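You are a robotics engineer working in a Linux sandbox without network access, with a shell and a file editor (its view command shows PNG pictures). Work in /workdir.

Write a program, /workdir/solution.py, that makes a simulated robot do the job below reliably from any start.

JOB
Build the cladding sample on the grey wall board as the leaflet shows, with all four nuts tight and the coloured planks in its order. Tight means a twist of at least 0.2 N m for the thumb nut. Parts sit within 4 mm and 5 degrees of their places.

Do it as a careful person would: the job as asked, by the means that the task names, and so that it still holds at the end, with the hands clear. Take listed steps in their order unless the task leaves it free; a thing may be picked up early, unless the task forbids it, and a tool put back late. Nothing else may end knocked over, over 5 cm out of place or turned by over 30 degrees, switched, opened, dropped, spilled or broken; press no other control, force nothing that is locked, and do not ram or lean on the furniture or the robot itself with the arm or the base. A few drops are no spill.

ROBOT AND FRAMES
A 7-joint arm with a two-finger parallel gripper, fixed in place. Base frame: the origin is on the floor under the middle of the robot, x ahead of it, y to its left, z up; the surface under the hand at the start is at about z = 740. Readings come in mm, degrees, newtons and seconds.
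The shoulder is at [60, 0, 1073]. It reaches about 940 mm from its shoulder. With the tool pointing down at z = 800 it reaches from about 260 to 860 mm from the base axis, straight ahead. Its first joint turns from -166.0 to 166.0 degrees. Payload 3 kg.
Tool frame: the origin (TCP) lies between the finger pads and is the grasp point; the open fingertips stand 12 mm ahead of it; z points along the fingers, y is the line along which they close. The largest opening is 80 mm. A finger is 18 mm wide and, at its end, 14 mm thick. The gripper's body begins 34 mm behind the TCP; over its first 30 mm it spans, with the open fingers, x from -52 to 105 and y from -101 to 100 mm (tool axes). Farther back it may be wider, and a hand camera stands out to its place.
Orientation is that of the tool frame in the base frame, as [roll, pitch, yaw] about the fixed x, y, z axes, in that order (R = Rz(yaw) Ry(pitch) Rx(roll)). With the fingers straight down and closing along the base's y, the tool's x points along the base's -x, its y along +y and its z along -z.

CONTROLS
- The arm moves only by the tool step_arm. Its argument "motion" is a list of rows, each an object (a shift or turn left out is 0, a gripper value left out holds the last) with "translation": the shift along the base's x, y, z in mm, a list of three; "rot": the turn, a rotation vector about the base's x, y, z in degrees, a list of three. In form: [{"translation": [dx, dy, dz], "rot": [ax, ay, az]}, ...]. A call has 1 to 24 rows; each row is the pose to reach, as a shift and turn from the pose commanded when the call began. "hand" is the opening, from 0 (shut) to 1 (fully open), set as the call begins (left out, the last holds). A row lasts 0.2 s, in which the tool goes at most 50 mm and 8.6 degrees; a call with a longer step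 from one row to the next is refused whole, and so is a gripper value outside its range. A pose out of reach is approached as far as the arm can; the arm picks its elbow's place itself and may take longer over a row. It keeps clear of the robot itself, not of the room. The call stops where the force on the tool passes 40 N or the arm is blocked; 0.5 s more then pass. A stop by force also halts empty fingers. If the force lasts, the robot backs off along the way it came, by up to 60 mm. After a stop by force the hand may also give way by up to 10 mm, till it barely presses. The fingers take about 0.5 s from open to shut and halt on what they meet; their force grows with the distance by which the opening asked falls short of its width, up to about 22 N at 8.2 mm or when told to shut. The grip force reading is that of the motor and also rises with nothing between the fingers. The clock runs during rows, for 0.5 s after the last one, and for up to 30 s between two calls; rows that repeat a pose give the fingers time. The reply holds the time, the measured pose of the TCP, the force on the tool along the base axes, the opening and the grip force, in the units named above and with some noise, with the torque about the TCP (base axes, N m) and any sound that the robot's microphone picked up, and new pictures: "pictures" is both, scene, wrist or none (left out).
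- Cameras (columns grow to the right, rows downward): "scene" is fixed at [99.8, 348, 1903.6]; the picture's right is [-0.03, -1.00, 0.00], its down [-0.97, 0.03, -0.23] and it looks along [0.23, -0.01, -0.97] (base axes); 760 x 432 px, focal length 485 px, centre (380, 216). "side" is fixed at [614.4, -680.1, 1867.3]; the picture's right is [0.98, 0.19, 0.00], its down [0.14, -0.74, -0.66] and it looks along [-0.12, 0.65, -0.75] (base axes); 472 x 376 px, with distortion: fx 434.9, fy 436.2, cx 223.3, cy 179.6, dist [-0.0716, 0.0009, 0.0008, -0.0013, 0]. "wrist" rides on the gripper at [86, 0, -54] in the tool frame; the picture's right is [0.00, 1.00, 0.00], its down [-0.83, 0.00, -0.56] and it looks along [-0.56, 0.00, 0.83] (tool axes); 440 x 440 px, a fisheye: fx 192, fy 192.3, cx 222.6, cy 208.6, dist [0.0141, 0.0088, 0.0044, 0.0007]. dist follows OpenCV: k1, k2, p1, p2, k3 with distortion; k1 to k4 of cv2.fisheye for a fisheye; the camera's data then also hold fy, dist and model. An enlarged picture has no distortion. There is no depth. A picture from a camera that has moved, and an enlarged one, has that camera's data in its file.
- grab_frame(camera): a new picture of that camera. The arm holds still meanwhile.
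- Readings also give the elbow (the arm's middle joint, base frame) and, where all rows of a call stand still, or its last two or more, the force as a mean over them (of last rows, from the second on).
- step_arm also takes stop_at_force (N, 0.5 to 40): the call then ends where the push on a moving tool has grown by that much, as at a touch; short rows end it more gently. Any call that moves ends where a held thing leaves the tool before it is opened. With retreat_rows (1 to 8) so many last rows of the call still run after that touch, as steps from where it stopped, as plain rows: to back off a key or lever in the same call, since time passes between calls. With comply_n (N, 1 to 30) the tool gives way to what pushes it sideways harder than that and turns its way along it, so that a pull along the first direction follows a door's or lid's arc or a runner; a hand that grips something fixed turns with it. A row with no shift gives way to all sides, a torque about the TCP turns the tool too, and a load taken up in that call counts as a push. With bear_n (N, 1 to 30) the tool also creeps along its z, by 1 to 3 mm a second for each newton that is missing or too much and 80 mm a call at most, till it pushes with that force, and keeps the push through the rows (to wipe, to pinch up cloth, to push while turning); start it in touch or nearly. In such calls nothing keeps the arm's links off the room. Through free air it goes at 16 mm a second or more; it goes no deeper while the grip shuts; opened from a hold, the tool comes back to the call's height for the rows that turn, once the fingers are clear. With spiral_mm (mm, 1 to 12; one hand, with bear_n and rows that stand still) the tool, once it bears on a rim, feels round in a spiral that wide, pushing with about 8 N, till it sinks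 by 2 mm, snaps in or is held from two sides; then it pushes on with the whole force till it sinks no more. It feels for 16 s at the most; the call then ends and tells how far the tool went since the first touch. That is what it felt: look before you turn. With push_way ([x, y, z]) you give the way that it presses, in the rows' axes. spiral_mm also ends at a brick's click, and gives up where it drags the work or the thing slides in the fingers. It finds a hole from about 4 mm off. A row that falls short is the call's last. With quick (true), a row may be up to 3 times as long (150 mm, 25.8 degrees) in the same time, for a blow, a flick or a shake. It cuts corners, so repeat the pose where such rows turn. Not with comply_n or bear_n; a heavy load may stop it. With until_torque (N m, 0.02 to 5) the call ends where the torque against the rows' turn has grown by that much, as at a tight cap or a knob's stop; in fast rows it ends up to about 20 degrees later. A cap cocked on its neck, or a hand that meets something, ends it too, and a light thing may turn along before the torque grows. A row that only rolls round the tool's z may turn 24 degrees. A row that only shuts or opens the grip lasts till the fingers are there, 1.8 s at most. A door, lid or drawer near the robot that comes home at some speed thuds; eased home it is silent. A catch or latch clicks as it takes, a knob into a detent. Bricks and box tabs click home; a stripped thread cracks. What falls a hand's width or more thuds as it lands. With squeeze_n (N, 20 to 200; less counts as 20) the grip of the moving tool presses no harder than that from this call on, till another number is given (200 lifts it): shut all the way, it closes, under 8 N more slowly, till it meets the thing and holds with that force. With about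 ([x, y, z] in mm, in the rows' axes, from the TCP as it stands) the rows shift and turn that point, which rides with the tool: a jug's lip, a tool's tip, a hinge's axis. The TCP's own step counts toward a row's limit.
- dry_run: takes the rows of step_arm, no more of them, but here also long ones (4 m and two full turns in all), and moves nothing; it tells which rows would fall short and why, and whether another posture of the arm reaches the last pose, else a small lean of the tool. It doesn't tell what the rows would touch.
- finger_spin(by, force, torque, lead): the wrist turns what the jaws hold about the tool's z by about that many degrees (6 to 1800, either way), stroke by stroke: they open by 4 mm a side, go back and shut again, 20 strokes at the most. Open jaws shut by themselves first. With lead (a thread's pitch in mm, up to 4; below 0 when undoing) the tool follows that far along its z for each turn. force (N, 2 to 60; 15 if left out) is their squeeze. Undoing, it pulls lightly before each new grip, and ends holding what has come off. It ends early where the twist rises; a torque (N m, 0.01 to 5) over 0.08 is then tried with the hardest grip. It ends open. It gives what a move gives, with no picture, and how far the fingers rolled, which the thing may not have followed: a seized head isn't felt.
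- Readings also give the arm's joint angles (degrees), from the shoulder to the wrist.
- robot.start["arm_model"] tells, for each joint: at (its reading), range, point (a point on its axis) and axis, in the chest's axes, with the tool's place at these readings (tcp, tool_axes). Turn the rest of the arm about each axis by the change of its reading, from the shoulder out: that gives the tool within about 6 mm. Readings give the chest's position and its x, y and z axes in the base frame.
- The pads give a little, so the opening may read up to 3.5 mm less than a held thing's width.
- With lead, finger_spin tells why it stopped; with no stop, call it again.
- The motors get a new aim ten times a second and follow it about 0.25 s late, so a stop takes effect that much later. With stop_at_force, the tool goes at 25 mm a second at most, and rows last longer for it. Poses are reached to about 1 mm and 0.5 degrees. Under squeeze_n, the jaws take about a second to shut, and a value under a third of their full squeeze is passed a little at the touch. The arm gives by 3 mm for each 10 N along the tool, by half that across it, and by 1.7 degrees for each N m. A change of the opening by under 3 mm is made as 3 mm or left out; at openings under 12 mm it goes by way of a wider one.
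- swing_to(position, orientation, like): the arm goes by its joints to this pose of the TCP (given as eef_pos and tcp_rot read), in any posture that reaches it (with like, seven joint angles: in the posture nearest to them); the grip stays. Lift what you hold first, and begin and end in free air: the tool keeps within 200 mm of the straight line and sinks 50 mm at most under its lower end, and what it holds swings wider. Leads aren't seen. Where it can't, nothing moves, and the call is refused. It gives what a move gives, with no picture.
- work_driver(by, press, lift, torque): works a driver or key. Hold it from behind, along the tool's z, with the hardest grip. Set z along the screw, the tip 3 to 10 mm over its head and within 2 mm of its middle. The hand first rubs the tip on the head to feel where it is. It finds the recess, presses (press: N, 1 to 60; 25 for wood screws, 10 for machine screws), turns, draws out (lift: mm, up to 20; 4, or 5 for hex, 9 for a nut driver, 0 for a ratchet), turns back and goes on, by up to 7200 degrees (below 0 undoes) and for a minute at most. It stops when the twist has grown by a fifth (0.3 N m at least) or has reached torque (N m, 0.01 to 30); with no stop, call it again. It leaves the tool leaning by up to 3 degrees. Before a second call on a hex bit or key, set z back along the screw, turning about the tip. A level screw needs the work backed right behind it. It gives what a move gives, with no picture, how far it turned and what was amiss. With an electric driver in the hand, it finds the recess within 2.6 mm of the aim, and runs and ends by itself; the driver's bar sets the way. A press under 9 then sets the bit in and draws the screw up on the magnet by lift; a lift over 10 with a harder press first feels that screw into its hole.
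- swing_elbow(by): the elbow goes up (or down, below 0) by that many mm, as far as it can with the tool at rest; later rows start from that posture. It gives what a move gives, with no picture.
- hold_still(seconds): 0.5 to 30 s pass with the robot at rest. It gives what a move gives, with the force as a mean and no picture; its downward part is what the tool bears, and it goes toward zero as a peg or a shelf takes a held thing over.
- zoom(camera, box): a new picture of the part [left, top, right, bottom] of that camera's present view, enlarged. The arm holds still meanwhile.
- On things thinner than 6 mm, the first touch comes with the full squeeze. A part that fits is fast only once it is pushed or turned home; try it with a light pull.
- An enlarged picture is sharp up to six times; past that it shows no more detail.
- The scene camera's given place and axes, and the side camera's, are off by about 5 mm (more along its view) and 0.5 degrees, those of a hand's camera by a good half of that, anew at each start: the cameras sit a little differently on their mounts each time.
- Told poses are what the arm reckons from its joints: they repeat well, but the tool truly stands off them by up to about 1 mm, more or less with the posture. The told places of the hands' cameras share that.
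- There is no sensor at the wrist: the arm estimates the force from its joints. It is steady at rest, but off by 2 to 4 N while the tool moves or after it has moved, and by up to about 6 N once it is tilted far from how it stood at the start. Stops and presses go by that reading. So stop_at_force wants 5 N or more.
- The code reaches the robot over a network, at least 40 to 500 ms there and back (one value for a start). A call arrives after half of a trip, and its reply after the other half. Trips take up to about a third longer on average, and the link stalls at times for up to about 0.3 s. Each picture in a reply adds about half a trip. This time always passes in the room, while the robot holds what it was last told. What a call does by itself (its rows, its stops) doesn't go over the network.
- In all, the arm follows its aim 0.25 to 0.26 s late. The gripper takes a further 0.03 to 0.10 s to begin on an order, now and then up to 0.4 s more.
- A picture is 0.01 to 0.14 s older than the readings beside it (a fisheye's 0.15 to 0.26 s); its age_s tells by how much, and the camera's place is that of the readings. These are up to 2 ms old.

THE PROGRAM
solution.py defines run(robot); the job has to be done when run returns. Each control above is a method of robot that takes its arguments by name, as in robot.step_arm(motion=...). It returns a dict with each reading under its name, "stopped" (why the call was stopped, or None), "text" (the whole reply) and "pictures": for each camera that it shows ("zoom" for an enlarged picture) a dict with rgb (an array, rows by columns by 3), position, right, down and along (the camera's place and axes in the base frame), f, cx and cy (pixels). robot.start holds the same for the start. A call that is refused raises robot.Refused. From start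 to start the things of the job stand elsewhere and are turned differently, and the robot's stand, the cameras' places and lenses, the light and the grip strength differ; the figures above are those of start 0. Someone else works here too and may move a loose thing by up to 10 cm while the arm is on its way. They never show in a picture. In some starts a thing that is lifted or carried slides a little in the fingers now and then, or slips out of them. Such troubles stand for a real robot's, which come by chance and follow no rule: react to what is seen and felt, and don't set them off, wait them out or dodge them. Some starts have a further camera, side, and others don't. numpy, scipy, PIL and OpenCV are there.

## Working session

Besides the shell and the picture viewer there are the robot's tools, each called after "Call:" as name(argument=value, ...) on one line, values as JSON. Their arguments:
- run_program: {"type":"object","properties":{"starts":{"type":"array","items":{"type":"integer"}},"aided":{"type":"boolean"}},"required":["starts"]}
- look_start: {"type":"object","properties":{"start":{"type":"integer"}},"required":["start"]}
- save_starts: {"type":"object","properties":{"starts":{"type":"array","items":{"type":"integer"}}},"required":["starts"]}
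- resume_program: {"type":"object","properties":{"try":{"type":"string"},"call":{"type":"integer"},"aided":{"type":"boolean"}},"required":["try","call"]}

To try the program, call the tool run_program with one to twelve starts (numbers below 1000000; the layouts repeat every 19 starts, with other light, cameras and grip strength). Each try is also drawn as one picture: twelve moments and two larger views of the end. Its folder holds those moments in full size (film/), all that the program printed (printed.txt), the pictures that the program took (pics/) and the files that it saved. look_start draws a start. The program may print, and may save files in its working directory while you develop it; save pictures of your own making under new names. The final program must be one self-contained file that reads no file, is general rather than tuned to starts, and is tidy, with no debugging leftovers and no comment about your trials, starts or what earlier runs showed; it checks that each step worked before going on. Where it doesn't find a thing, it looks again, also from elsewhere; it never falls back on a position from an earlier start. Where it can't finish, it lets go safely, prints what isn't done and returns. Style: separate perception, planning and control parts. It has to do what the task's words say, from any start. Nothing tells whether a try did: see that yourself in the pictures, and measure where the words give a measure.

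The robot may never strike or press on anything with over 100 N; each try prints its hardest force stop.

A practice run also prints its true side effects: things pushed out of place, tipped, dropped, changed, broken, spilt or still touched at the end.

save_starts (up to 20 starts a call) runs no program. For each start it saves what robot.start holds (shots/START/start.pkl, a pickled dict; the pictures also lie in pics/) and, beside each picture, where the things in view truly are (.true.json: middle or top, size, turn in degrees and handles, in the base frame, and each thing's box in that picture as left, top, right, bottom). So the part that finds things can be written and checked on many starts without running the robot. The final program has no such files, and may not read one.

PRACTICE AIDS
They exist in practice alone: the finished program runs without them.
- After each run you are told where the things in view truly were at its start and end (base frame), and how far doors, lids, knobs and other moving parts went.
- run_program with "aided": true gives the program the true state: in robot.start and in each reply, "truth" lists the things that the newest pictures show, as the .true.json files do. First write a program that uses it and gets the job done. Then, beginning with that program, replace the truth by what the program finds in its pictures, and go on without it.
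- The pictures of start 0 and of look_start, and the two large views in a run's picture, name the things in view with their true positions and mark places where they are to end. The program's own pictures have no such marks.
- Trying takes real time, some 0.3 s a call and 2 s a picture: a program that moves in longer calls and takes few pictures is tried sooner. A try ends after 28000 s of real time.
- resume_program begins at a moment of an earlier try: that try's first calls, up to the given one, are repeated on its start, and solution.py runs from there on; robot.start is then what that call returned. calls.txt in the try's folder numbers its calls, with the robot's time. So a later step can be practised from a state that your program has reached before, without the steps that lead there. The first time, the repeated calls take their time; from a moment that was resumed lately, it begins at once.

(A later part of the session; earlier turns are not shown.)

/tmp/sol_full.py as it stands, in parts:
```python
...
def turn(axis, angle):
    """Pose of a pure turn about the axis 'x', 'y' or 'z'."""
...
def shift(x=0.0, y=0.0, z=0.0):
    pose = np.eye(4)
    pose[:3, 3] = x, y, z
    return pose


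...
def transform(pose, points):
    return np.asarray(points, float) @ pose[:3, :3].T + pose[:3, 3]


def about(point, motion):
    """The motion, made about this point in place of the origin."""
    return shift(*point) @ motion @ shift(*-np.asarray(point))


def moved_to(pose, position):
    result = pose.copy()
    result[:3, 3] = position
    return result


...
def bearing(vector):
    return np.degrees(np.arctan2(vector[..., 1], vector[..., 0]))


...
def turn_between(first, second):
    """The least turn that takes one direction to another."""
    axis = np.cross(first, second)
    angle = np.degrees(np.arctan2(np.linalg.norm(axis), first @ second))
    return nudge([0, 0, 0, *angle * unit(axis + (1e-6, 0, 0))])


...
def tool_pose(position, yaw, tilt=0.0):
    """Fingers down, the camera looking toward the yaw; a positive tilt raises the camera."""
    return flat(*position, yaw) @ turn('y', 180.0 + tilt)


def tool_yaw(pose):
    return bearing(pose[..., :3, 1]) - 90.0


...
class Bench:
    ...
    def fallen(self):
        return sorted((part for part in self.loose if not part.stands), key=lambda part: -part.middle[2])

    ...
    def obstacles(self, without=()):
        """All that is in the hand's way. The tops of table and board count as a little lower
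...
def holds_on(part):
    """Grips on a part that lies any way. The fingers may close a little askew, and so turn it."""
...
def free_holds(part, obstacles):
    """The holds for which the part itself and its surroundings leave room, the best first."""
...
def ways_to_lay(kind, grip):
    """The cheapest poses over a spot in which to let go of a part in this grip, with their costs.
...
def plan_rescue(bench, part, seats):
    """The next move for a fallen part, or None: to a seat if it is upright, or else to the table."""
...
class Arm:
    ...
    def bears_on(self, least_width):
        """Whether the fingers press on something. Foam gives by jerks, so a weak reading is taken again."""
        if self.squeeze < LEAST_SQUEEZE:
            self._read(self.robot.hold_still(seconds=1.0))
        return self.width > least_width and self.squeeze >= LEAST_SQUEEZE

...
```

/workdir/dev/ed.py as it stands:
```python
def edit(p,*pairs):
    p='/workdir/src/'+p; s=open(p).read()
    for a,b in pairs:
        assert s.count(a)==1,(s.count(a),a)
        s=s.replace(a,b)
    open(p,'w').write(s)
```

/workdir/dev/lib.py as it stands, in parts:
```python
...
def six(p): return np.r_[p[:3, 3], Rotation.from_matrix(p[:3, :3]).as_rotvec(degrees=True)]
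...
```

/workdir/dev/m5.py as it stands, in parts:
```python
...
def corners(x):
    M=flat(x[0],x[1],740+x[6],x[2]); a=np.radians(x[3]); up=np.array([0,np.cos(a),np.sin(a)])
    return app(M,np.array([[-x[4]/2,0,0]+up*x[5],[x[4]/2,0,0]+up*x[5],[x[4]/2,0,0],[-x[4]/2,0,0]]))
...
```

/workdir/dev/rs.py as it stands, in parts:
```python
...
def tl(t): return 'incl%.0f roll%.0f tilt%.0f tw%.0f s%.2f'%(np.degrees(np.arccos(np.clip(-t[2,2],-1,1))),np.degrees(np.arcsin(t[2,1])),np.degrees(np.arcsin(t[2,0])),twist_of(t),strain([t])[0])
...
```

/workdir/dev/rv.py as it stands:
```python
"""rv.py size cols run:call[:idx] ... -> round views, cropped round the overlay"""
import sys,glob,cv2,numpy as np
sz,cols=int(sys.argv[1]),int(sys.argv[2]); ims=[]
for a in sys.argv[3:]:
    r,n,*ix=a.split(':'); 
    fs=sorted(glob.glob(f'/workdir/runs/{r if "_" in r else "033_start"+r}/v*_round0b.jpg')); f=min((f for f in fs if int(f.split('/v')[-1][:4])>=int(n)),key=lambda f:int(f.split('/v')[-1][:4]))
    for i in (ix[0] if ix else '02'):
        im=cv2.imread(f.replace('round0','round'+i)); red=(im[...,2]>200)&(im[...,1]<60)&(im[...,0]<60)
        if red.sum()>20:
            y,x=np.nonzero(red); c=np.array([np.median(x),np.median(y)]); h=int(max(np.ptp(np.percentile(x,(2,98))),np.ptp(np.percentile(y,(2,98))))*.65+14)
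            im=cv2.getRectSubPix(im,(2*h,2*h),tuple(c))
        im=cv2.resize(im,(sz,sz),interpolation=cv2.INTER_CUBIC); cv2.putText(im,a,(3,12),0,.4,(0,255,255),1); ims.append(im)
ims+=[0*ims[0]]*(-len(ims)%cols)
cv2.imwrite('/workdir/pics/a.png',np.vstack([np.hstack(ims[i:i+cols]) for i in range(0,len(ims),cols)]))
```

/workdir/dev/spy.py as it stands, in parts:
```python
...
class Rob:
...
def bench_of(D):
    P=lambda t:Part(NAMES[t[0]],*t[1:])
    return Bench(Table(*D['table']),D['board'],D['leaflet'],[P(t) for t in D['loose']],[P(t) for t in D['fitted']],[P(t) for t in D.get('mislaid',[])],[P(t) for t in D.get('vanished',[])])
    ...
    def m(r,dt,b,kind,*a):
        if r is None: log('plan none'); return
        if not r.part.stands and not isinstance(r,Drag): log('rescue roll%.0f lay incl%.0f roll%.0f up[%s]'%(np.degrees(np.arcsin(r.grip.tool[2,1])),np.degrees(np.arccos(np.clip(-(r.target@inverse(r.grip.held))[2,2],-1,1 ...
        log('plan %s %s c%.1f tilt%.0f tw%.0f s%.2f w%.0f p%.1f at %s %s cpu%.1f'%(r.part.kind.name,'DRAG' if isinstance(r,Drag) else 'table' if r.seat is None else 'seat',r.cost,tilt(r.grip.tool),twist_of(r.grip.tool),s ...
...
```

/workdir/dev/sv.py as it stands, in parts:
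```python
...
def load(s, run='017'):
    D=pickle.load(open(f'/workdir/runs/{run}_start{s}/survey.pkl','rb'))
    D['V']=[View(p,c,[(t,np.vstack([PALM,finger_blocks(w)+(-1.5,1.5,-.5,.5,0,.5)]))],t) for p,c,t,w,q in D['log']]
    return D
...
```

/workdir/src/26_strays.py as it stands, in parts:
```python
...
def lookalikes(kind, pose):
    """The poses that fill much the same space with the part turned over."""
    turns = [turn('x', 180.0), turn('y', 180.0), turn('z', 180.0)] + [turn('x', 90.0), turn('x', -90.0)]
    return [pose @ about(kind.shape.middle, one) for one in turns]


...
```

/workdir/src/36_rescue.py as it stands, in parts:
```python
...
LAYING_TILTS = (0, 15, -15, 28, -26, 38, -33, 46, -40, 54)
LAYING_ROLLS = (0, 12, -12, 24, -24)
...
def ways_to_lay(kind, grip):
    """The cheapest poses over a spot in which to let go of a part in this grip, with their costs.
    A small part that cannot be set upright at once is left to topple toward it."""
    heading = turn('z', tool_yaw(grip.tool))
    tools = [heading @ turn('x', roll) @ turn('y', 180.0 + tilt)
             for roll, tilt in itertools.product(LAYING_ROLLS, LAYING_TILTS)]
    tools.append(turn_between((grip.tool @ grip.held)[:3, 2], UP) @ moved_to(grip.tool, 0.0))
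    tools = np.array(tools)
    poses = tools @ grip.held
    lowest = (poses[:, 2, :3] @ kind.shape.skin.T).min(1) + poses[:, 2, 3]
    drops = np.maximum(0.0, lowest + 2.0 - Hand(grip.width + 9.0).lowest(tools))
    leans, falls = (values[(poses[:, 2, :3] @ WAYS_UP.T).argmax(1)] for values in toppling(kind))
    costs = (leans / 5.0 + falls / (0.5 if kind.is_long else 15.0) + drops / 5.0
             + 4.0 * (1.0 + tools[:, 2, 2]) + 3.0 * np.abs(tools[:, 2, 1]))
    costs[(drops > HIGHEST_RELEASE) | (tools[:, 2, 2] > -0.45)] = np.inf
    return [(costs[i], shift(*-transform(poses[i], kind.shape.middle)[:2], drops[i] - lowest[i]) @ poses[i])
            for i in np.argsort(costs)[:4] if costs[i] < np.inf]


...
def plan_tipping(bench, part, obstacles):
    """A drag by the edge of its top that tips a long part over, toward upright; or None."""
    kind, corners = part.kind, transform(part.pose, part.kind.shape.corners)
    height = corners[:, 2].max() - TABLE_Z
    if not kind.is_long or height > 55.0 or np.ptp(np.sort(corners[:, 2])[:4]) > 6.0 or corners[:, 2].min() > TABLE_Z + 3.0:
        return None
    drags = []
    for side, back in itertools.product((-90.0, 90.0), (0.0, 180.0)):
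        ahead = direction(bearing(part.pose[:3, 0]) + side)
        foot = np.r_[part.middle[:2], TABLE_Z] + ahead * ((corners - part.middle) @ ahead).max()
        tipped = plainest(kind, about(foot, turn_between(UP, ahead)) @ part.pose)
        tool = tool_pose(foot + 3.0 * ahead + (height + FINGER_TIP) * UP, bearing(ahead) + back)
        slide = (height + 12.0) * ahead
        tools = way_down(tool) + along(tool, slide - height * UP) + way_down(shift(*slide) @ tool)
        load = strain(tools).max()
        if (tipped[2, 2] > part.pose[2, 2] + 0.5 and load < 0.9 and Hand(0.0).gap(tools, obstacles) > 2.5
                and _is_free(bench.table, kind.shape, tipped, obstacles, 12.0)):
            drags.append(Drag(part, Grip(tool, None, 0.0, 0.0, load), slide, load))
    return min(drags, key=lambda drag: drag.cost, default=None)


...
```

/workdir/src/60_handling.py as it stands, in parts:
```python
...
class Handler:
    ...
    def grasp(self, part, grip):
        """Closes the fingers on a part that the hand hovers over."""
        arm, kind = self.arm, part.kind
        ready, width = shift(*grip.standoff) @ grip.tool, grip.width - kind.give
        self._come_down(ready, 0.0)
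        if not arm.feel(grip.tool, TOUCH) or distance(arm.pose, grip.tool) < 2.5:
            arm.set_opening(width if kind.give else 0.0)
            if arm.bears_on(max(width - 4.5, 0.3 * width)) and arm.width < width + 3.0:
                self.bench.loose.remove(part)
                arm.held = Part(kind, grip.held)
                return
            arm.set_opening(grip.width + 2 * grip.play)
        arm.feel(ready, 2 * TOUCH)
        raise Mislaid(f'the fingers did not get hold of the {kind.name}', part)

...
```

View /workdir/pics/a.png

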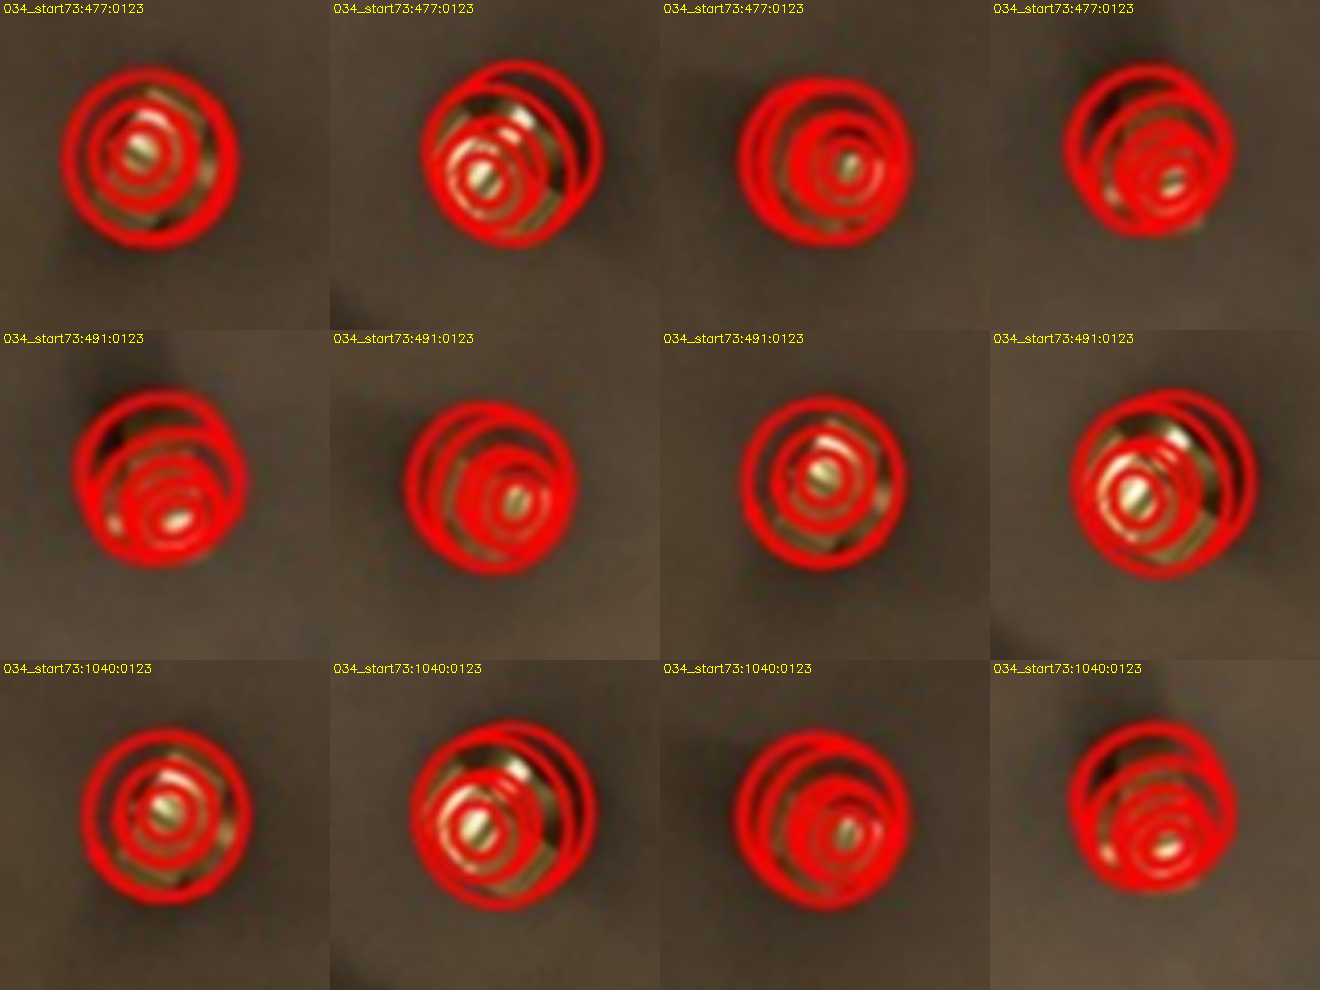

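```bash
cd /workdir; python3 dev/rv.py 400 4 034_start67:660:02 034_start72:795:02 034_start73:1430:02 034_start73:1475:02 034_start64:770:02 034_start64:790:02; for s in 67:656 72:789 73:1426; do echo == $s; awk -F'[][ ]' -v n=${s#*:} '$2>=n' runs/034_start${s%:*}/events.log | grep -a "^\[" | cut -c1-170 | head -32; done; cat dev/e.sh; dev/e.sh 034_start64 785 812 calls | cut -c1-220 | head -50
```

```text
== 67:656
[656 1342s] SETBACK the rail slipped (injected) at 605.4 302.7 881.8 -23.0 -20.3 80.7
[657 1343s] feel False off[-0.6 -0.1 -0.2] w0.0
[675 1370s] round at 599.8 303.4 740.0
[675 1370s] FOUND rail m0.83 mid[660.0 278.4 772.6] up[-1.3 8.7 4.7] stands False cpu20.1
[675 1370s] take_in cpu0.5 missing []
[675 1370s] take_in cpu0.2 missing []
[675 1370s] ADVANCE rail
[675 1370s] plan rail seat c2.9 tilt-0 tw164 s0.12 w22 p6.0 at 368.9 464.7 740.0 44.4 472.3 314.6 810.0 134.6 cpu17.2
[678 1405s] take_in cpu0.2 missing []
[679 1405s] close rail d[-0.0 -0.2 0.0 -0.0] sup0.91 n738
[679 1405s] plan rail seat c2.3 tilt-0 tw164 s0.12 w22 p6.0 at 369.0 464.5 740.0 44.3 472.3 314.6 810.0 134.6 cpu17.3
[682 1430s] feel False off[0.3 -0.2 0.3] w33.7
[684 1433s] feel False off[0.1 -0.2 0.2] w22.0
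[691 1448s] inhand rail d[0.5 0.1 2.6 -0.0 -1.0 0.1] sup0.86 n521 cpu0.6
[691 1448s] board d[-0.3 -0.2 -0.0 0.0] sup0.90 n900 cpu0.2
[694 1455s] feel False off[-0.2 0.4 1.9] w22.0
[696 1458s] feel False off[-0.1 0.3 -0.1] w31.9
[698 1459s] board d[0.1 0.2 0.2 0.1] sup0.89 n900 cpu0.2
[698 1459s] onboard rail d[0.4 0.1 -0.0 0.0 0.0 0.1] z50.0 sup0.86 n726
[698 1459s] ADVANCE rail
[698 1459s] plan white plank table c0.5 tilt-0 tw-52 s0.00 w48 p6.0 at 722.5 117.7 740.0 138.3 783.4 69.3 740.0 138.3 cpu17.5
[700 1480s] take_in cpu0.5 missing []
[701 1480s] close white plank d[-0.0 -0.0 0.0 0.0] sup0.94 n247
[701 1480s] plan white plank table c0.5 tilt-0 tw128 s0.00 w48 p6.0 at 722.7 117.9 740.0 138.2 783.4 69.3 740.0 138.2 cpu18.1
[706 1509s] take_in cpu0.6 missing []
[707 1509s] close white plank d[-0.2 -0.2 0.0 0.1] sup0.98 n258
[707 1509s] plan white plank table c0.5 tilt-0 tw-52 s0.00 w48 p6.0 at 723.0 117.9 740.0 138.2 783.4 69.3 740.0 138.2 cpu17.7
[713 1543s] feel False off[0.1 0.5 0.2] w59.9
[715 1546s] feel False off[-0.6 0.1 -0.1] w47.7
[718 1549s] inhand white plank d[-0.0 -0.1 0.5 0.0 0.0 0.1] sup0.82 n234 cpu0.2
[720 1554s] feel False off[0.5 0.2 1.6] w47.7
[722 1557s] feel False off[0.2 0.2 0.1] w57.8
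== 72:789
[789 1335s] SETBACK the plank slipped (injected) at 544.7 48.3 896.8 -9.9 -36.4 145.6
[790 1336s] feel False off[0.2 0.4 0.2] w0.0
[808 1360s] round at 542.4 44.3 740.0
[808 1360s] FOUND green plank m0.91 mid[579.2 137.4 762.4] up[1.6 0.4 -9.9] stands False cpu4.6
[808 1360s] take_in cpu0.2 missing []
[808 1360s] take_in cpu0.2 missing []
[808 1360s] ADVANCE green plank
[808 1360s] plan none
[808 1360s] GIVEUP Traceback (most recent call last):
[809 1371s] feel False off[-0.0 0.2 0.2] w79.8
== 73:1426
[1426 2239s] SETBACK the rail slipped (injected) at 443.6 431.4 881.8 27.8 1.4 5.9
[1427 2240s] feel False off[0.1 0.2 0.8] w0.0
[1444 2263s] round at 444.2 425.9 740.0
[1444 2263s] FOUND rail m0.92 mid[374.9 410.8 794.5] up[3.0 9.3 -2.0] stands False cpu19.0
[1444 2263s] take_in cpu0.2 missing []
[1444 2263s] take_in cpu0.4 missing []
[1444 2263s] ADVANCE rail
[1444 2263s] plan rail seat c3.3 tilt-0 tw31 s0.00 w22 p6.0 at 623.0 198.2 740.0 44.2 548.5 378.9 810.0 134.4 cpu8.5
[1447 2298s] take_in cpu0.6 missing []
[1448 2298s] close rail d[6.5 -1.1 0.0 -0.1] sup0.85 n900
[1448 2298s] plan rail seat c2.4 tilt-0 tw30 s0.00 w22 p6.0 at 624.0 196.5 740.0 43.3 548.5 378.9 810.0 134.4 cpu7.8
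[1451 2312s] feel False off[-0.2 0.1 -1.0] w33.6
[1453 2314s] feel False off[-0.2 0.4 -0.4] w21.8
[1458 2322s] inhand rail d[-0.4 -0.8 3.5 0.0 1.8 0.4] sup0.77 n439 cpu0.4
[1458 2322s] board d[-0.0 -0.9 -0.1 0.0] sup0.83 n869 cpu0.2
[1460 2326s] feel False off[0.7 0.2 1.6] w21.8
[1462 2329s] feel False off[0.4 0.4 0.5] w31.9
[1464 2330s] board d[-0.3 0.5 0.1 0.1] sup0.77 n900 cpu0.2
[1464 2330s] onboard rail d[-0.4 0.0 0.0 0.0 0.0 0.0] z50.0 sup0.74 n900
[1464 2330s] ADVANCE rail
[1464 2330s] rescue roll11 lay incl15 roll0 up[-0.0 10.0 0.0]
[1464 2330s] plan rail table c10.9 tilt34 tw102 s0.69 w24 p9.5 at 377.8 422.1 796.9 -18.3 262.1 430.6 751.2 -74.6 cpu3.9
[1466 2338s] rescue roll11 lay incl15 roll-0 up[-0.0 10.0 0.0]
[1466 2338s] plan rail table c10.9 tilt34 tw102 s0.69 w24 p9.5 at 377.4 421.8 796.9 -18.3 262.1 430.6 751.2 -74.7 cpu4.1
[1469 2348s] feel False off[0.4 0.0 0.1] w42.8
[1472 2352s] feel False off[0.7 -0.4 0.2] w42.8
[1472 2352s] SETBACK the fingers did not get hold of the rail at 377.4 421.8 796.9 97.3 -28.5 2.4
[1473 2353s] feel False off[0.1 0.1 0.6] w42.8
[1488 2374s] round at 374.4 410.5 740.0
[1488 2374s] FOUND rail m0.94 mid[374.9 409.5 793.1] up[3.0 9.5 -0.9] stands False cpu14.4
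[1488 2374s] take_in cpu0.2 missing []
[1488 2374s] take_in cpu0.3 missing []
#!/bin/bash
# e.sh run from to [calls]  -> events between call numbers
f=runs/$1/events.log; [ -n "$4" ] && f=runs/$1/calls.log
awk -v a=$2 -v b=$3 '{ if (match($0,/^(\[| \.)[0-9]+/)) n=substr($0,RSTART+($0~/^\[/?1:2),RLENGTH)+0; if (n>=a && n<=b) print }' $f | sed -E 's/ cpu[0-9.]+//; s/^\[([0-9]+) [0-9]+s\]/\1/; s/stop_at_force/saf/; s/the commanded pose.*//' | cut -c1-${W:-190}
 .785  24 {'bear_n': 9.0, 'push_way': [0.0, 0.0, -1.0]} p[540.9, 109.6, 771.1] w0.0 g21 F[0.1, 2.1, 3.5] T-0.18 q[9, 26, 3, 137, -5, 17, -152]  
785 SETBACK the slab was tipped over at 583.4 100.9 766.0 63.3 -77.8 -77.8
 .786  3 {'saf': 20.0} p[540.9, 109.5, 783.2] w0.0 g21 F[0.6, 2.1, 3.1] T-0.11 q[9, 24, 3, 137, -4, 19, -152]  
786 feel False off[0.0 -0.1 0.1] w0.0
 .787  4  p[540.6, 109.7, 841.4] w0.0 g21 F[0.8, 4.1, 3.0] T-0.19 q[7, 15, 5, 139, -3, 26, -153]  
 .788  17 {'hand': 1.0} p[390.8, 369.4, 1039.8] w79.9 g0 F[2.5, 1.1, 2.3] T-0.11 q[26, -7, 22, 131, 3, 55, 0]  
 .789 swing_to 0 {'position': [390.9771440602188, 369.2673848310435, 1039.6311477658535], 'orientation': [-179.91001672995776, 0.03005004733122594, -134.56380393992555], 'like': [48.12988739
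swing 1.00 off 0.4/0.3 q[ 41.  -7.   7. 131.   1.  55.   2.]
 .791  10 {'hand': 1.0} p[573.3, 109.0, 928.7] w79.9 g0 F[0.8, 1.9, 3.3] T-0.08 q[29, 8, -17, 132, 4, 40, -13]  
 .792 swing_to 0 {'position': [573.2114708717587, 109.17400931346518, 929.3011476748842], 'orientation': [179.9399934241315, 0.05999331299430913, -157.81266512593368], 'like': [12.0093507118
swing 1.00 off 0.5/0.1 q[ 15.   8.  -3. 132.   1.  40. -11.]
 .795  12 {'hand': 1.0} p[569.8, 96.2, 929.9] w79.9 g0 F[0.1, 2.9, 3.6] T-0.02 q[19, 7, -9, 133, 2, 40, 68]  
 .798  22 {'hand': 1.0} p[561.2, 114.8, 930.0] w79.9 g0 F[0.8, 0.2, 2.4] T-0.28 q[10, 6, 3, 134, 0, 40, -89]  
 .801  9 {'hand': 1.0} p[554.1, 107.9, 929.5] w79.9 g0 F[2.5, 0.2, 2.3] T-0.17 q[6, 5, 7, 136, -1, 40, -149]  
803 round at 563.8 105.0 740.0
803 FOUND slab m0.97 mid[627.0 92.0 766.0] up[-0.0 10.0 -0.0] stands False
803 take_in missing []
803 take_in missing []
803 ADVANCE slab
803 plan slab DRAG c0.0 tilt-0 tw158 s0.00 w0 p0.0 at 646.6 88.0 766.0 -101.7 -62.7 13.0 0.0
 .804  3 {'hand': 0.0} p[603.5, 95.8, 873.5] w0.0 g20 F[1.5, 4.0, 2.4] T-0.05 q[4, 18, 6, 127, -3, 35, -157]  
805 plan slab DRAG c0.0 tilt-0 tw158 s0.00 w0 p0.0 at 646.8 88.7 766.0 -101.8 -62.6 13.1 0.0
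 .806  2 {'hand': 0.0} p[604.7, 97.0, 873.8] w0.0 g21 F[1.7, 3.4, 2.9] T-0.09 q[4, 18, 6, 127, -3, 35, -157]  
 .807  13 {'saf': 10.0} p[604.5, 96.5, 818.9] w0.0 g21 F[2.4, 1.3, 2.7] T-0.02 q[4, 25, 6, 126, -5, 28, -155]  
 .808  12 {'saf': 7.0} p[604.4, 97.5, 801.6] w0.0 g21 F[0.1, 2.2, 3.4] T-0.02 q[4, 28, 6, 126, -6, 27, -154] stopped in row 12: the force on the tool changed by as much as was ask 
 .809  4 {'saf': 7.0} p[604.6, 97.6, 801.4] w0.0 g22 F[-0.1, 2.3, 4.2] T-0.08 q[4, 28, 6, 126, -6, 27, -154] stopped in row 4: the force on the tool changed by as much as was aske 
809 feel True off[0.3 0.5 5.8] w0.0
 .810  24 {'bear_n': 9.0, 'push_way': [0.0, 0.0, -1.0]} p[542.3, 110.3, 766.3] w0.0 g21 F[-0.8, 2.1, 0.8] T-0.10 q[6, 27, 5, 136, -8, 17, -150]  
810 SETBACK the slab was tipped over at 584.5 101.4 766.0 63.3 -77.9 -77.9
 .811  3 {'saf': 20.0} p[542.0, 110.2, 778.3] w0.0 g21 F[-0.2, 0.9, 2.2] T-0.23 q[6, 25, 6, 136, -8, 19, -150]  
811 feel False off[-0.3 -0.1 0.0] w0.0
 .812  4  p[541.9, 110.4, 836.0] w0.0 g21 F[0.9, 0.8, 2.9] T-0.15 q[4, 16, 8, 138, -6, 26, -152]  
```

View /workdir/pics/a.png

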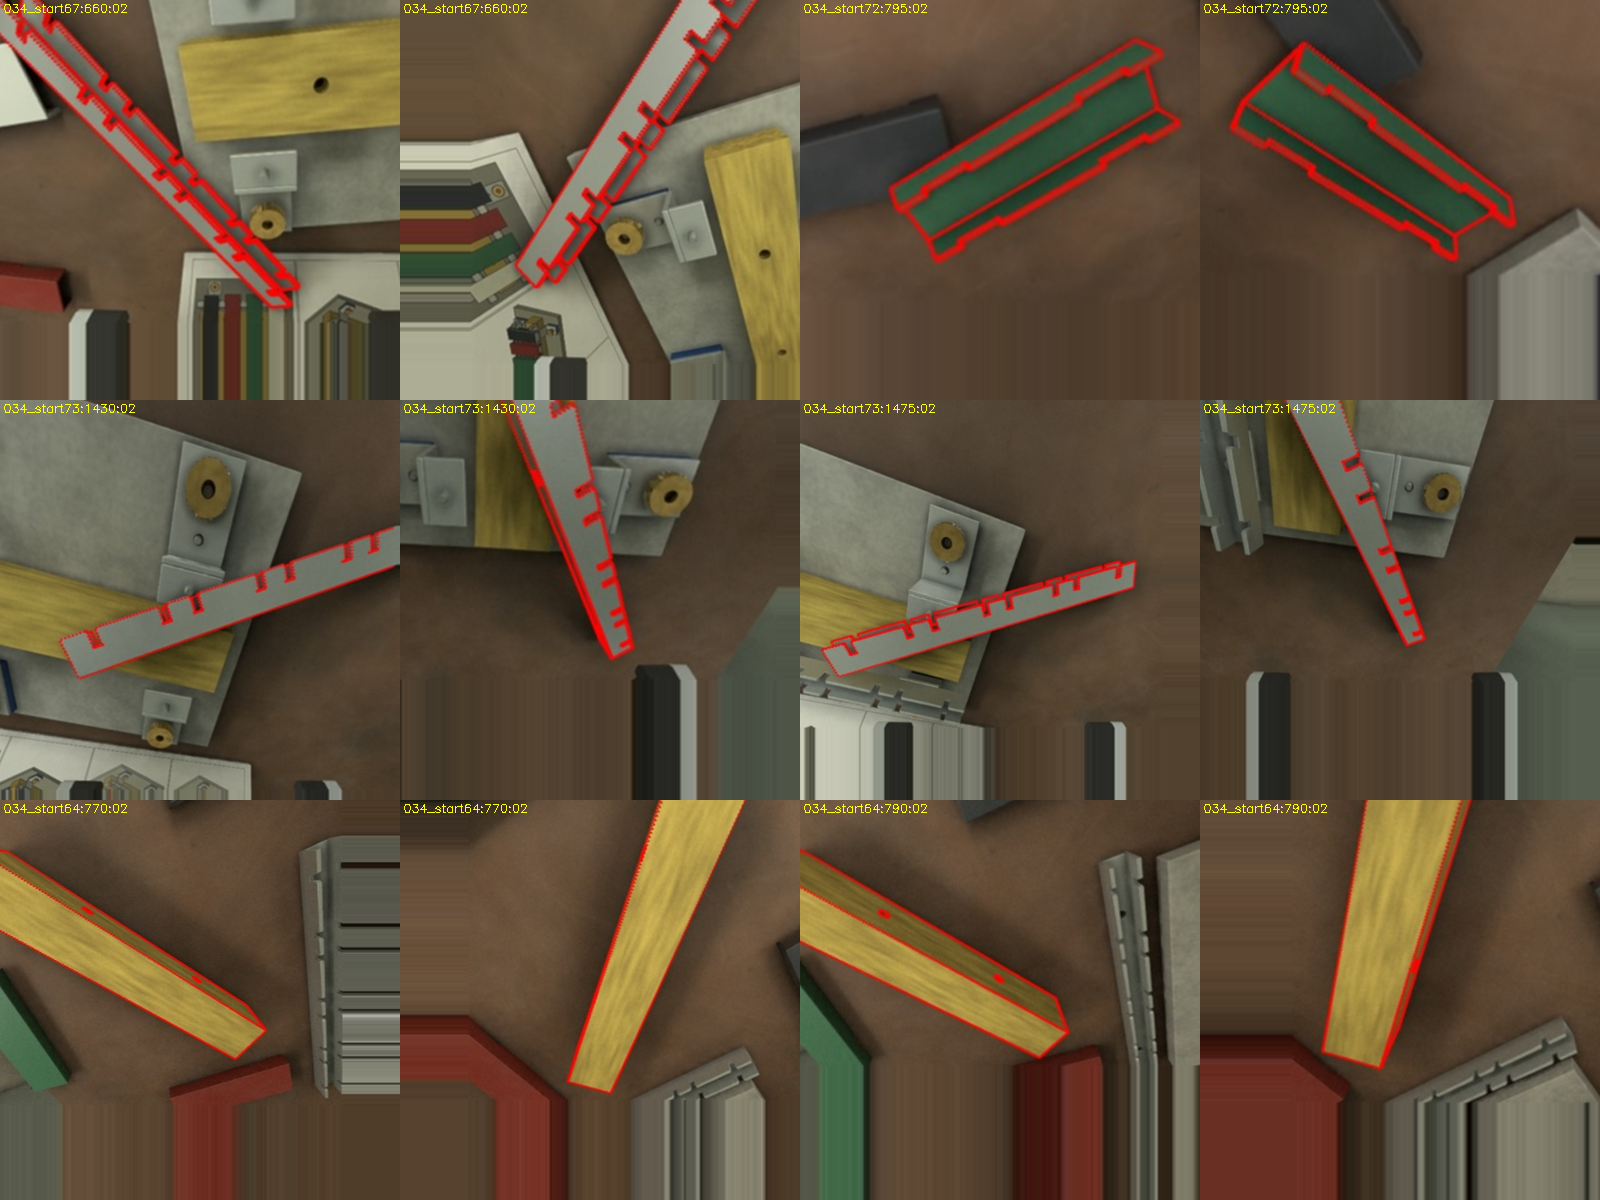

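```bash
cd /workdir; dev/e.sh 034_start73 1467 1472 calls | cut -c1-200; ls runs/034_start67/s07* runs/034_start72/s08* runs/034_start73/s14*; cat > dev/t1.py <<'E'
import spy
from lib import *
from rs import tl
for f in sys.argv[1:]:
    b=spy.bench_of(pickle.load(open(f,'rb')))
    for p in b.fallen():
        ob=b.obstacles(without=[p]); t=time.process_time()
        hs=holds_on(p); fh=free_holds(p,ob); print(f,p.kind.name,p.middle,p.pose[2,:3],'holds',len(hs),'free',len(fh),'cpu%.1f'%(time.process_time()-t))
        for g in fh[:6]:
            print('  ',tl(g.tool),'c%.1f w%d'%(g.cost,g.width),[('%.1f'%c,l[2,:3]) for c,l in ways_to_lay(p.kind,g)])
        t=time.process_time(); m=plan_rescue(b,p,[]); print(' ->',m and (type(m).__name__,tl(m.grip.tool),None if isinstance(m,Drag) else six(m.target)),'cpu%.1f'%(time.process_time()-t))
E
cd dev; python3 t1.py $(ls ../runs/034_start67/s07* | tail -1) $(ls ../runs/034_start72/s08* | tail -1) $(ls ../runs/034_start73/s14* | tail -1)
```

```text
 .1467  2 {'hand': 0.54} p[267.1, 450.0, 838.3] w42.8 g0 F[0.1, 4.3, -0.4] T-0.32 q[66, 21, 8, 129, -49, 52, -56]  
 .1468  10 {'saf': 10.0} p[266.9, 449.7, 793.6] w42.8 g0 F[0.8, 4.3, 1.2] T-0.07 q[66, 27, 7, 127, -52, 49, -52]  
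 .1469  6 {'saf': 10.0} p[281.1, 441.8, 770.6] w42.8 g0 F[-0.1, 4.4, 0.3] T-0.21 q[66, 30, 6, 127, -56, 46, -50]  
1469 feel False off[0.4 0.0 0.1] w42.8
 .1470  3 {'hand': 0.0} p[280.5, 441.2, 771.5] w28.0 g23 F[-1.3, 1.9, 2.1] T-0.56 q[66, 30, 5, 127, -56, 46, -49]  
 .1471  3 {'hand': 0.54} p[281.0, 441.7, 771.2] w42.8 g0 F[1.2, 3.9, 0.0] T-0.29 q[66, 30, 6, 127, -56, 46, -50]  
 .1472  6 {'saf': 20.0} p[267.7, 449.4, 793.7] w42.8 g0 F[1.4, 2.6, -1.3] T-0.36 q[66, 27, 7, 127, -53, 49, -52]  
1472 feel False off[0.7 -0.4 0.2] w42.8
1472 SETBACK the fingers did not get hold of the rail at 377.4 421.8 796.9 97.3 -28.5 2.4
runs/034_start67/s0725.pkl
runs/034_start72/s0808.pkl
runs/034_start73/s1410.pkl
runs/034_start73/s1426.pkl
runs/034_start73/s1444.pkl
runs/034_start73/s1464.pkl
runs/034_start73/s1472.pkl
runs/034_start73/s1488.pkl
../runs/034_start67/s0725.pkl rail [659.97 278.43 772.57] [-0.13  0.87  0.47] holds 271 free 47 cpu0.4
   incl28 roll28 tilt-0 tw58 s0.09 c1.6 w24 [('35.2', array([0.12, 0.99, 0.  ])), ('37.6', array([-0.14,  0.99,  0.  ])), ('38.0', array([-0.13,  0.9 ,  0.41])), ('38.3', array([0.11, 0.91, 0.41]))]
   incl28 roll28 tilt-0 tw58 s0.09 c1.6 w24 [('35.2', array([0.12, 0.99, 0.  ])), ('37.6', array([-0.14,  0.99,  0.  ])), ('38.0', array([-0.13,  0.9 ,  0.41])), ('38.3', array([0.11, 0.91, 0.41]))]
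   incl28 roll28 tilt-0 tw61 s0.09 c2.4 w24 [('35.2', array([0.12, 0.99, 0.  ])), ('37.6', array([-0.14,  0.99,  0.  ])), ('38.0', array([-0.13,  0.9 ,  0.41])), ('38.3', array([0.11, 0.91, 0.41]))]
   incl28 roll28 tilt-0 tw60 s0.09 c2.4 w24 [('35.2', array([0.12, 0.99, 0.  ])), ('37.6', array([-0.14,  0.99,  0.  ])), ('38.0', array([-0.13,  0.9 ,  0.41])), ('38.3', array([0.11, 0.91, 0.41]))]
   incl16 roll16 tilt-0 tw58 s0.06 c2.4 w24 [('35.2', array([0.12, 0.99, 0.  ])), ('37.6', array([-0.14,  0.99,  0.  ])), ('38.0', array([-0.13,  0.9 ,  0.41])), ('38.3', array([0.11, 0.91, 0.41]))]
   incl16 roll16 tilt-0 tw58 s0.06 c2.4 w24 [('35.2', array([0.12, 0.99, 0.  ])), ('37.6', array([-0.14,  0.99,  0.  ])), ('38.0', array([-0.13,  0.9 ,  0.41])), ('38.3', array([0.11, 0.91, 0.41]))]
 -> None cpu13.7
../runs/034_start72/s0808.pkl green plank [579.23 137.42 762.4 ] [ 0.16  0.04 -0.99] holds 560 free 196 cpu0.6
   incl2 roll2 tilt-0 tw122 s0.00 c0.1 w48 [('47.1', array([-0.1,  0. , -1. ])), ('54.8', array([ 0.17, -0.  , -0.99])), ('60.8', array([-0.09, -0.21, -0.97])), ('62.9', array([ 0.16, -0.21, -0.96]))]
   incl2 roll-2 tilt-0 tw-58 s0.00 c0.1 w48 [('47.1', array([-0.1, -0. , -1. ])), ('54.8', array([ 0.17, -0.  , -0.99])), ('60.8', array([-0.09, -0.21, -0.97])), ('62.9', array([ 0.16, -0.21, -0.96]))]
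   incl0 roll0 tilt-0 tw-58 s0.00 c0.3 w48 [('47.1', array([-0.1, -0. , -1. ])), ('54.8', array([ 0.17,  0.  , -0.99])), ('60.8', array([-0.09, -0.21, -0.97])), ('62.9', array([ 0.16, -0.21, -0.96]))]
   incl0 roll0 tilt-0 tw122 s0.00 c0.3 w48 [('47.1', array([-0.1, -0. , -1. ])), ('54.8', array([ 0.17,  0.  , -0.99])), ('60.8', array([-0.09, -0.21, -0.97])), ('62.9', array([ 0.16, -0.21, -0.96]))]
   incl2 roll-2 tilt-0 tw-58 s0.00 c0.3 w48 [('47.1', array([-0.1, -0. , -1. ])), ('54.8', array([ 0.17, -0.  , -0.99])), ('60.2', array([-0.09, -0.21, -0.97])), ('62.9', array([ 0.16, -0.21, -0.96]))]
   incl2 roll2 tilt-0 tw122 s0.00 c0.3 w48 [('47.1', array([-0.1,  0. , -1. ])), ('54.8', array([ 0.17, -0.  , -0.99])), ('60.2', array([-0.09, -0.21, -0.97])), ('62.9', array([ 0.16, -0.21, -0.96]))]
 -> None cpu5.3
../runs/034_start73/s1488.pkl rail [374.93 409.5  793.14] [ 0.3   0.95 -0.09] holds 871 free 258 cpu1.1
   incl5 roll5 tilt-0 tw-68 s0.00 c0.4 w24 [('23.8', array([ 0.04,  1.  , -0.  ])), ('32.4', array([0.04, 0.91, 0.41])), ('38.0', array([-0.18,  0.98, -0.  ])), ('38.4', array([-0.17,  0.9 ,  0.41]))]
   incl5 roll5 tilt-0 tw-68 s0.00 c0.4 w24 [('23.8', array([ 0.04,  1.  , -0.  ])), ('33.4', array([0.04, 0.91, 0.41])), ('38.0', array([-0.18,  0.98, -0.  ])), ('38.4', array([-0.17,  0.9 ,  0.41]))]
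   incl5 roll-5 tilt-0 tw112 s0.00 c0.4 w24 [('23.8', array([ 0.04,  1.  , -0.  ])), ('32.4', array([0.04, 0.91, 0.41])), ('38.0', array([-0.15,  0.99, -0.  ])), ('38.4', array([-0.14,  0.9 ,  0.41]))]
   incl0 roll0 tilt-0 tw-68 s0.00 c0.8 w24 [('23.8', array([0.04, 1.  , 0.  ])), ('33.4', array([0.04, 0.91, 0.41])), ('38.0', array([-0.18,  0.98,  0.  ])), ('38.4', array([-0.17,  0.9 ,  0.41]))]
   incl0 roll0 tilt-0 tw-68 s0.00 c0.8 w24 [('23.8', array([0.04, 1.  , 0.  ])), ('32.4', array([0.04, 0.91, 0.41])), ('38.0', array([-0.18,  0.98,  0.  ])), ('38.4', array([-0.17,  0.9 ,  0.41]))]
   incl0 roll0 tilt-0 tw112 s0.00 c0.8 w24 [('23.8', array([0.04, 1.  , 0.  ])), ('32.4', array([0.04, 0.91, 0.41])), ('38.0', array([-0.15,  0.99,  0.  ])), ('38.4', array([-0.14,  0.9 ,  0.41]))]
 -> None cpu7.4
```

```bash
cd /workdir; python3 - <<'E'
import sys; sys.path.insert(0,'dev')
from ed import edit
edit('36_rescue.py',
('''    heading = turn('z', tool_yaw(grip.tool))
    tools = [heading @ turn('x', roll) @ turn('y', 180.0 + tilt)
             for roll, tilt in itertools.product(LAYING_ROLLS, LAYING_TILTS)]
    tools.append(turn_between((grip.tool @ grip.held)[:3, 2], UP) @ moved_to(grip.tool, 0.0))
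    tools = np.array(tools)
''','''    _, across, up = (grip.tool @ grip.held)[:3, :3].T
    faces = (up, -up, across, -across) if kind.is_long else (up,)
    tools = [turn_between(face, UP) @ moved_to(grip.tool, 0.0) for face in faces]
    if not kind.is_long:
        tools += [turn('z', tool_yaw(grip.tool)) @ turn('x', roll) @ turn('y', 180.0 + tilt)
                  for roll, tilt in itertools.product(LAYING_ROLLS, LAYING_TILTS)]
    tools = np.array(tools)
'''),
('''    A small part that cannot be set upright at once is left to topple toward it."""''',
 '''    A long part is laid flat on some face; a small one may be left to topple toward upright."""'''),
('''    costs = (leans / 5.0 + falls / (0.5 if kind.is_long else 15.0) + drops / 5.0
             + 4.0 * (1.0 + tools[:, 2, 2]) + 3.0 * np.abs(tools[:, 2, 1]))
''','''    costs = (leans / 5.0 + falls / 15.0 + drops / 5.0
             + 4.0 * (1.0 + tools[:, 2, 2]) + 3.0 * np.abs(tools[:, 2, 1]))
'''),
('''    height = corners[:, 2].max() - TABLE_Z
    if not kind.is_long or height > 55.0 or np.ptp(np.sort(corners[:, 2])[:4]) > 6.0 or corners[:, 2].min() > TABLE_Z + 3.0:
        return None
''','''    heights = np.sort(corners[:, 2]) - TABLE_Z
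    height, lies_flat = heights[-1], heights[0] < 3.0 and heights[3] < heights[0] + 6.0
    if not kind.is_long or not lies_flat or height > 55.0:
        return None
'''),
('''        tool = tool_pose(foot + 3.0 * ahead + (height + FINGER_TIP) * UP, bearing(ahead) + back)
        slide = (height + 12.0) * ahead
''','''        overlap = max(6.0, 0.27 * height)
        tool = tool_pose(foot + (9.0 - overlap) * ahead + (height + FINGER_TIP) * UP, bearing(ahead) + back)
        slide = (height + overlap + 6.0) * ahead
'''))
edit('60_handling.py',
('''            if arm.bears_on(max(width - 4.5, 0.3 * width)) and arm.width < width + 3.0:
''','''            if arm.bears_on(max(width - 4.5, 0.3 * width)) and arm.width < width + (3.0 if part.stands else 8.0):
'''))
edit('26_strays.py',
('''    turns = [turn('x', 180.0), turn('y', 180.0), turn('z', 180.0)] + [turn('x', 90.0), turn('x', -90.0)]
    return [pose @ about(kind.shape.middle, one) for one in turns]
''','''    middle = kind.shape.middle
    if kind is NUTS:
        ways = [turn('y', 0.0), turn('y', 180.0)] + [turn('z', yaw) @ turn('y', 90.0) for yaw in range(0, 360, 30)]
        return [shift(*transform(pose, middle)) @ way @ shift(*-middle) for way in ways]
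    turns = [turn('x', 180.0), turn('y', 180.0), turn('z', 180.0), turn('x', 90.0), turn('x', -90.0)]
    return [pose @ about(middle, one) for one in turns]
'''))
E
cd dev; python3 t1.py $(ls ../runs/034_start67/s07* | tail -1) $(ls ../runs/034_start72/s08* | tail -1) $(ls ../runs/034_start73/s14* | tail -1) | grep -v "^   incl"; cd ..; python3 dev/ff.py 034_start73:477 034_start73:491 034_start73:530 034_start73:570 034_start73:985 034_start73:1040 034_start64:419 034_start64:381 034_start64:455; python3 dev/rs.py
```

```text
../runs/034_start67/s0725.pkl rail [659.97 278.43 772.57] [-0.13  0.87  0.47] holds 271 free 47 cpu0.4
 -> ('Move', 'incl28 roll28 tilt-0 tw58 s0.09', array([286.11, 491.71, 751.  ,  64.74, -75.93, -75.93])) cpu0.8
../runs/034_start72/s0808.pkl green plank [579.23 137.42 762.4 ] [ 0.16  0.04 -0.99] holds 560 free 196 cpu0.7
 -> ('Move', 'incl2 roll-2 tilt-0 tw-58 s0.00', array([ 647.24,  177.9 ,  760.  , -167.27,   66.49,   -0.  ])) cpu0.7
../runs/034_start73/s1488.pkl rail [374.93 409.5  793.14] [ 0.3   0.95 -0.09] holds 871 free 258 cpu1.1
 -> ('Move', 'incl5 roll5 tilt-0 tw-68 s0.00', array([305.97, 499.85, 751.  ,  85.32,  33.8 ,  33.8 ])) cpu1.2
034_start73 477 thumb nut cpu4.1 m0.83 mid 353.6 581.7 753.5 up [-1.  0. -0.]
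034_start73 491 thumb nut cpu3.9 m0.83 mid 353.7 581.6 753.5 up [-1.  0. -0.]
034_start73 552 thumb nut cpu3.1 m0.19 mid 355.9 586.5 739.3 up [-0.29  0.   -0.96]
034_start73 593 thumb nut cpu3.8 m0.30 mid 359.6 586.9 753.5 up [-1. -0.  0.]
034_start73 1004 thumb nut cpu3.7 m0.19 mid 358.0 586.4 743.4 up [-0.12  0.    0.99]
034_start73 1046 thumb nut cpu3.4 m0.30 mid 361.4 591.7 766.9 up [-0.99  0.    0.15]
034_start64 437 thumb nut cpu2.8 m0.92 mid 155.0 481.3 753.5 up [-1.  0.  0.]
034_start64 402 thumb nut cpu3.2 m0.88 mid 515.1 136.1 748.5 up [-0. -0. -1.]
034_start64 473 thumb nut cpu2.8 m0.91 mid 138.5 505.0 748.5 up [-0.  0.  1.]
thumb nut up [-0. -0. -1.] at [316.76 307.45 748.5 ]
   pick incl12 roll0 tilt-12 tw29 s0.57 w27 | lay incl54 roll-0 tilt54 tw9 s0.02 drop5 up [ 0.46  0.79 -0.41] -> [-1. -0. -0.] cpu1.0
   pick incl12 roll0 tilt-12 tw9 s0.39 w27 | lay incl46 roll0 tilt46 tw9 s0.02 drop0 up [-0.53  0.    0.85] -> [-0.  0.  1.] cpu0.4
thumb nut up [-1.  0. -0.] at [316.76 307.45 753.5 ]
   pick incl12 roll-0 tilt-12 tw41 s0.93 w27 | lay incl46 roll-0 tilt46 tw18 s0.07 drop0 up [-0.53  0.    0.85] -> [-0. -0.  1.] cpu0.3
bracket up [-1. -0. -0.] at [206.98 539.18 760.  ]
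   pick incl0 roll0 tilt-0 tw92 s0.00 w4 | lay incl54 roll0 tilt54 tw-12 s0.03 drop0 up [-0.59  0.    0.81] -> [ 0. -0.  1.] cpu1.3
bracket up [-0.   -0.54 -0.84] at [206.98 539.18 745.45]
   pick incl41 roll0 tilt41 tw3 s0.00 w40 | lay incl40 roll0 tilt-40 tw125 s0.27 drop0 up [-0.   -0.92  0.4 ] -> [0. 0. 1.] cpu0.7
bracket up [0.   0.84 0.54] at [206.98 539.18 769.63]
   pick incl0 roll-0 tilt-0 tw3 s0.00 w40 | lay incl46 roll-0 tilt46 tw1 s0.00 drop0 up [-0.    0.2   0.98] -> [-0.  0.  1.] cpu0.7
rail up [ 0.  1. -0.] at [368.41 465.19 751.  ]
   tip incl0 roll0 tilt-0 tw76 s0.00 [-23.7   24.38   0.  ] -> [0. 0. 1.]
rail up [ 0. -0. -1.] at [368.41 465.19 752.  ]
   tip incl0 roll0 tilt-0 tw76 s0.00 [-25.43  26.15   0.  ] -> [0. 1. 0.]
   tip incl0 roll0 tilt-0 tw74 s0.00 [-23.7   24.38   0.  ] -> [0. 0. 1.]
slab up [-0.  1.  0.] at [767.57 -24.94 766.  ]
   tip incl0 roll0 tilt-0 tw-43 s0.00 [ 49.99 -51.87   0.  ] -> [-0. -0.  1.]
red plank up [0. 1. 0.] at [896.9  196.48 764.  ]
   NONE
red plank up [-0.  0. -1.] at [896.9  196.48 750.  ]
   NONE
pad up [ 1. -0. -0.] at [237.24 321.38 760.  ]
   pick incl12 roll0 tilt-12 tw134 s0.20 w58 | lay incl15 roll-0 tilt15 tw118 s0.20 drop0 up [ 0.89  0.   -0.45] -> [-0. -0.  1.] cpu7.1
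```

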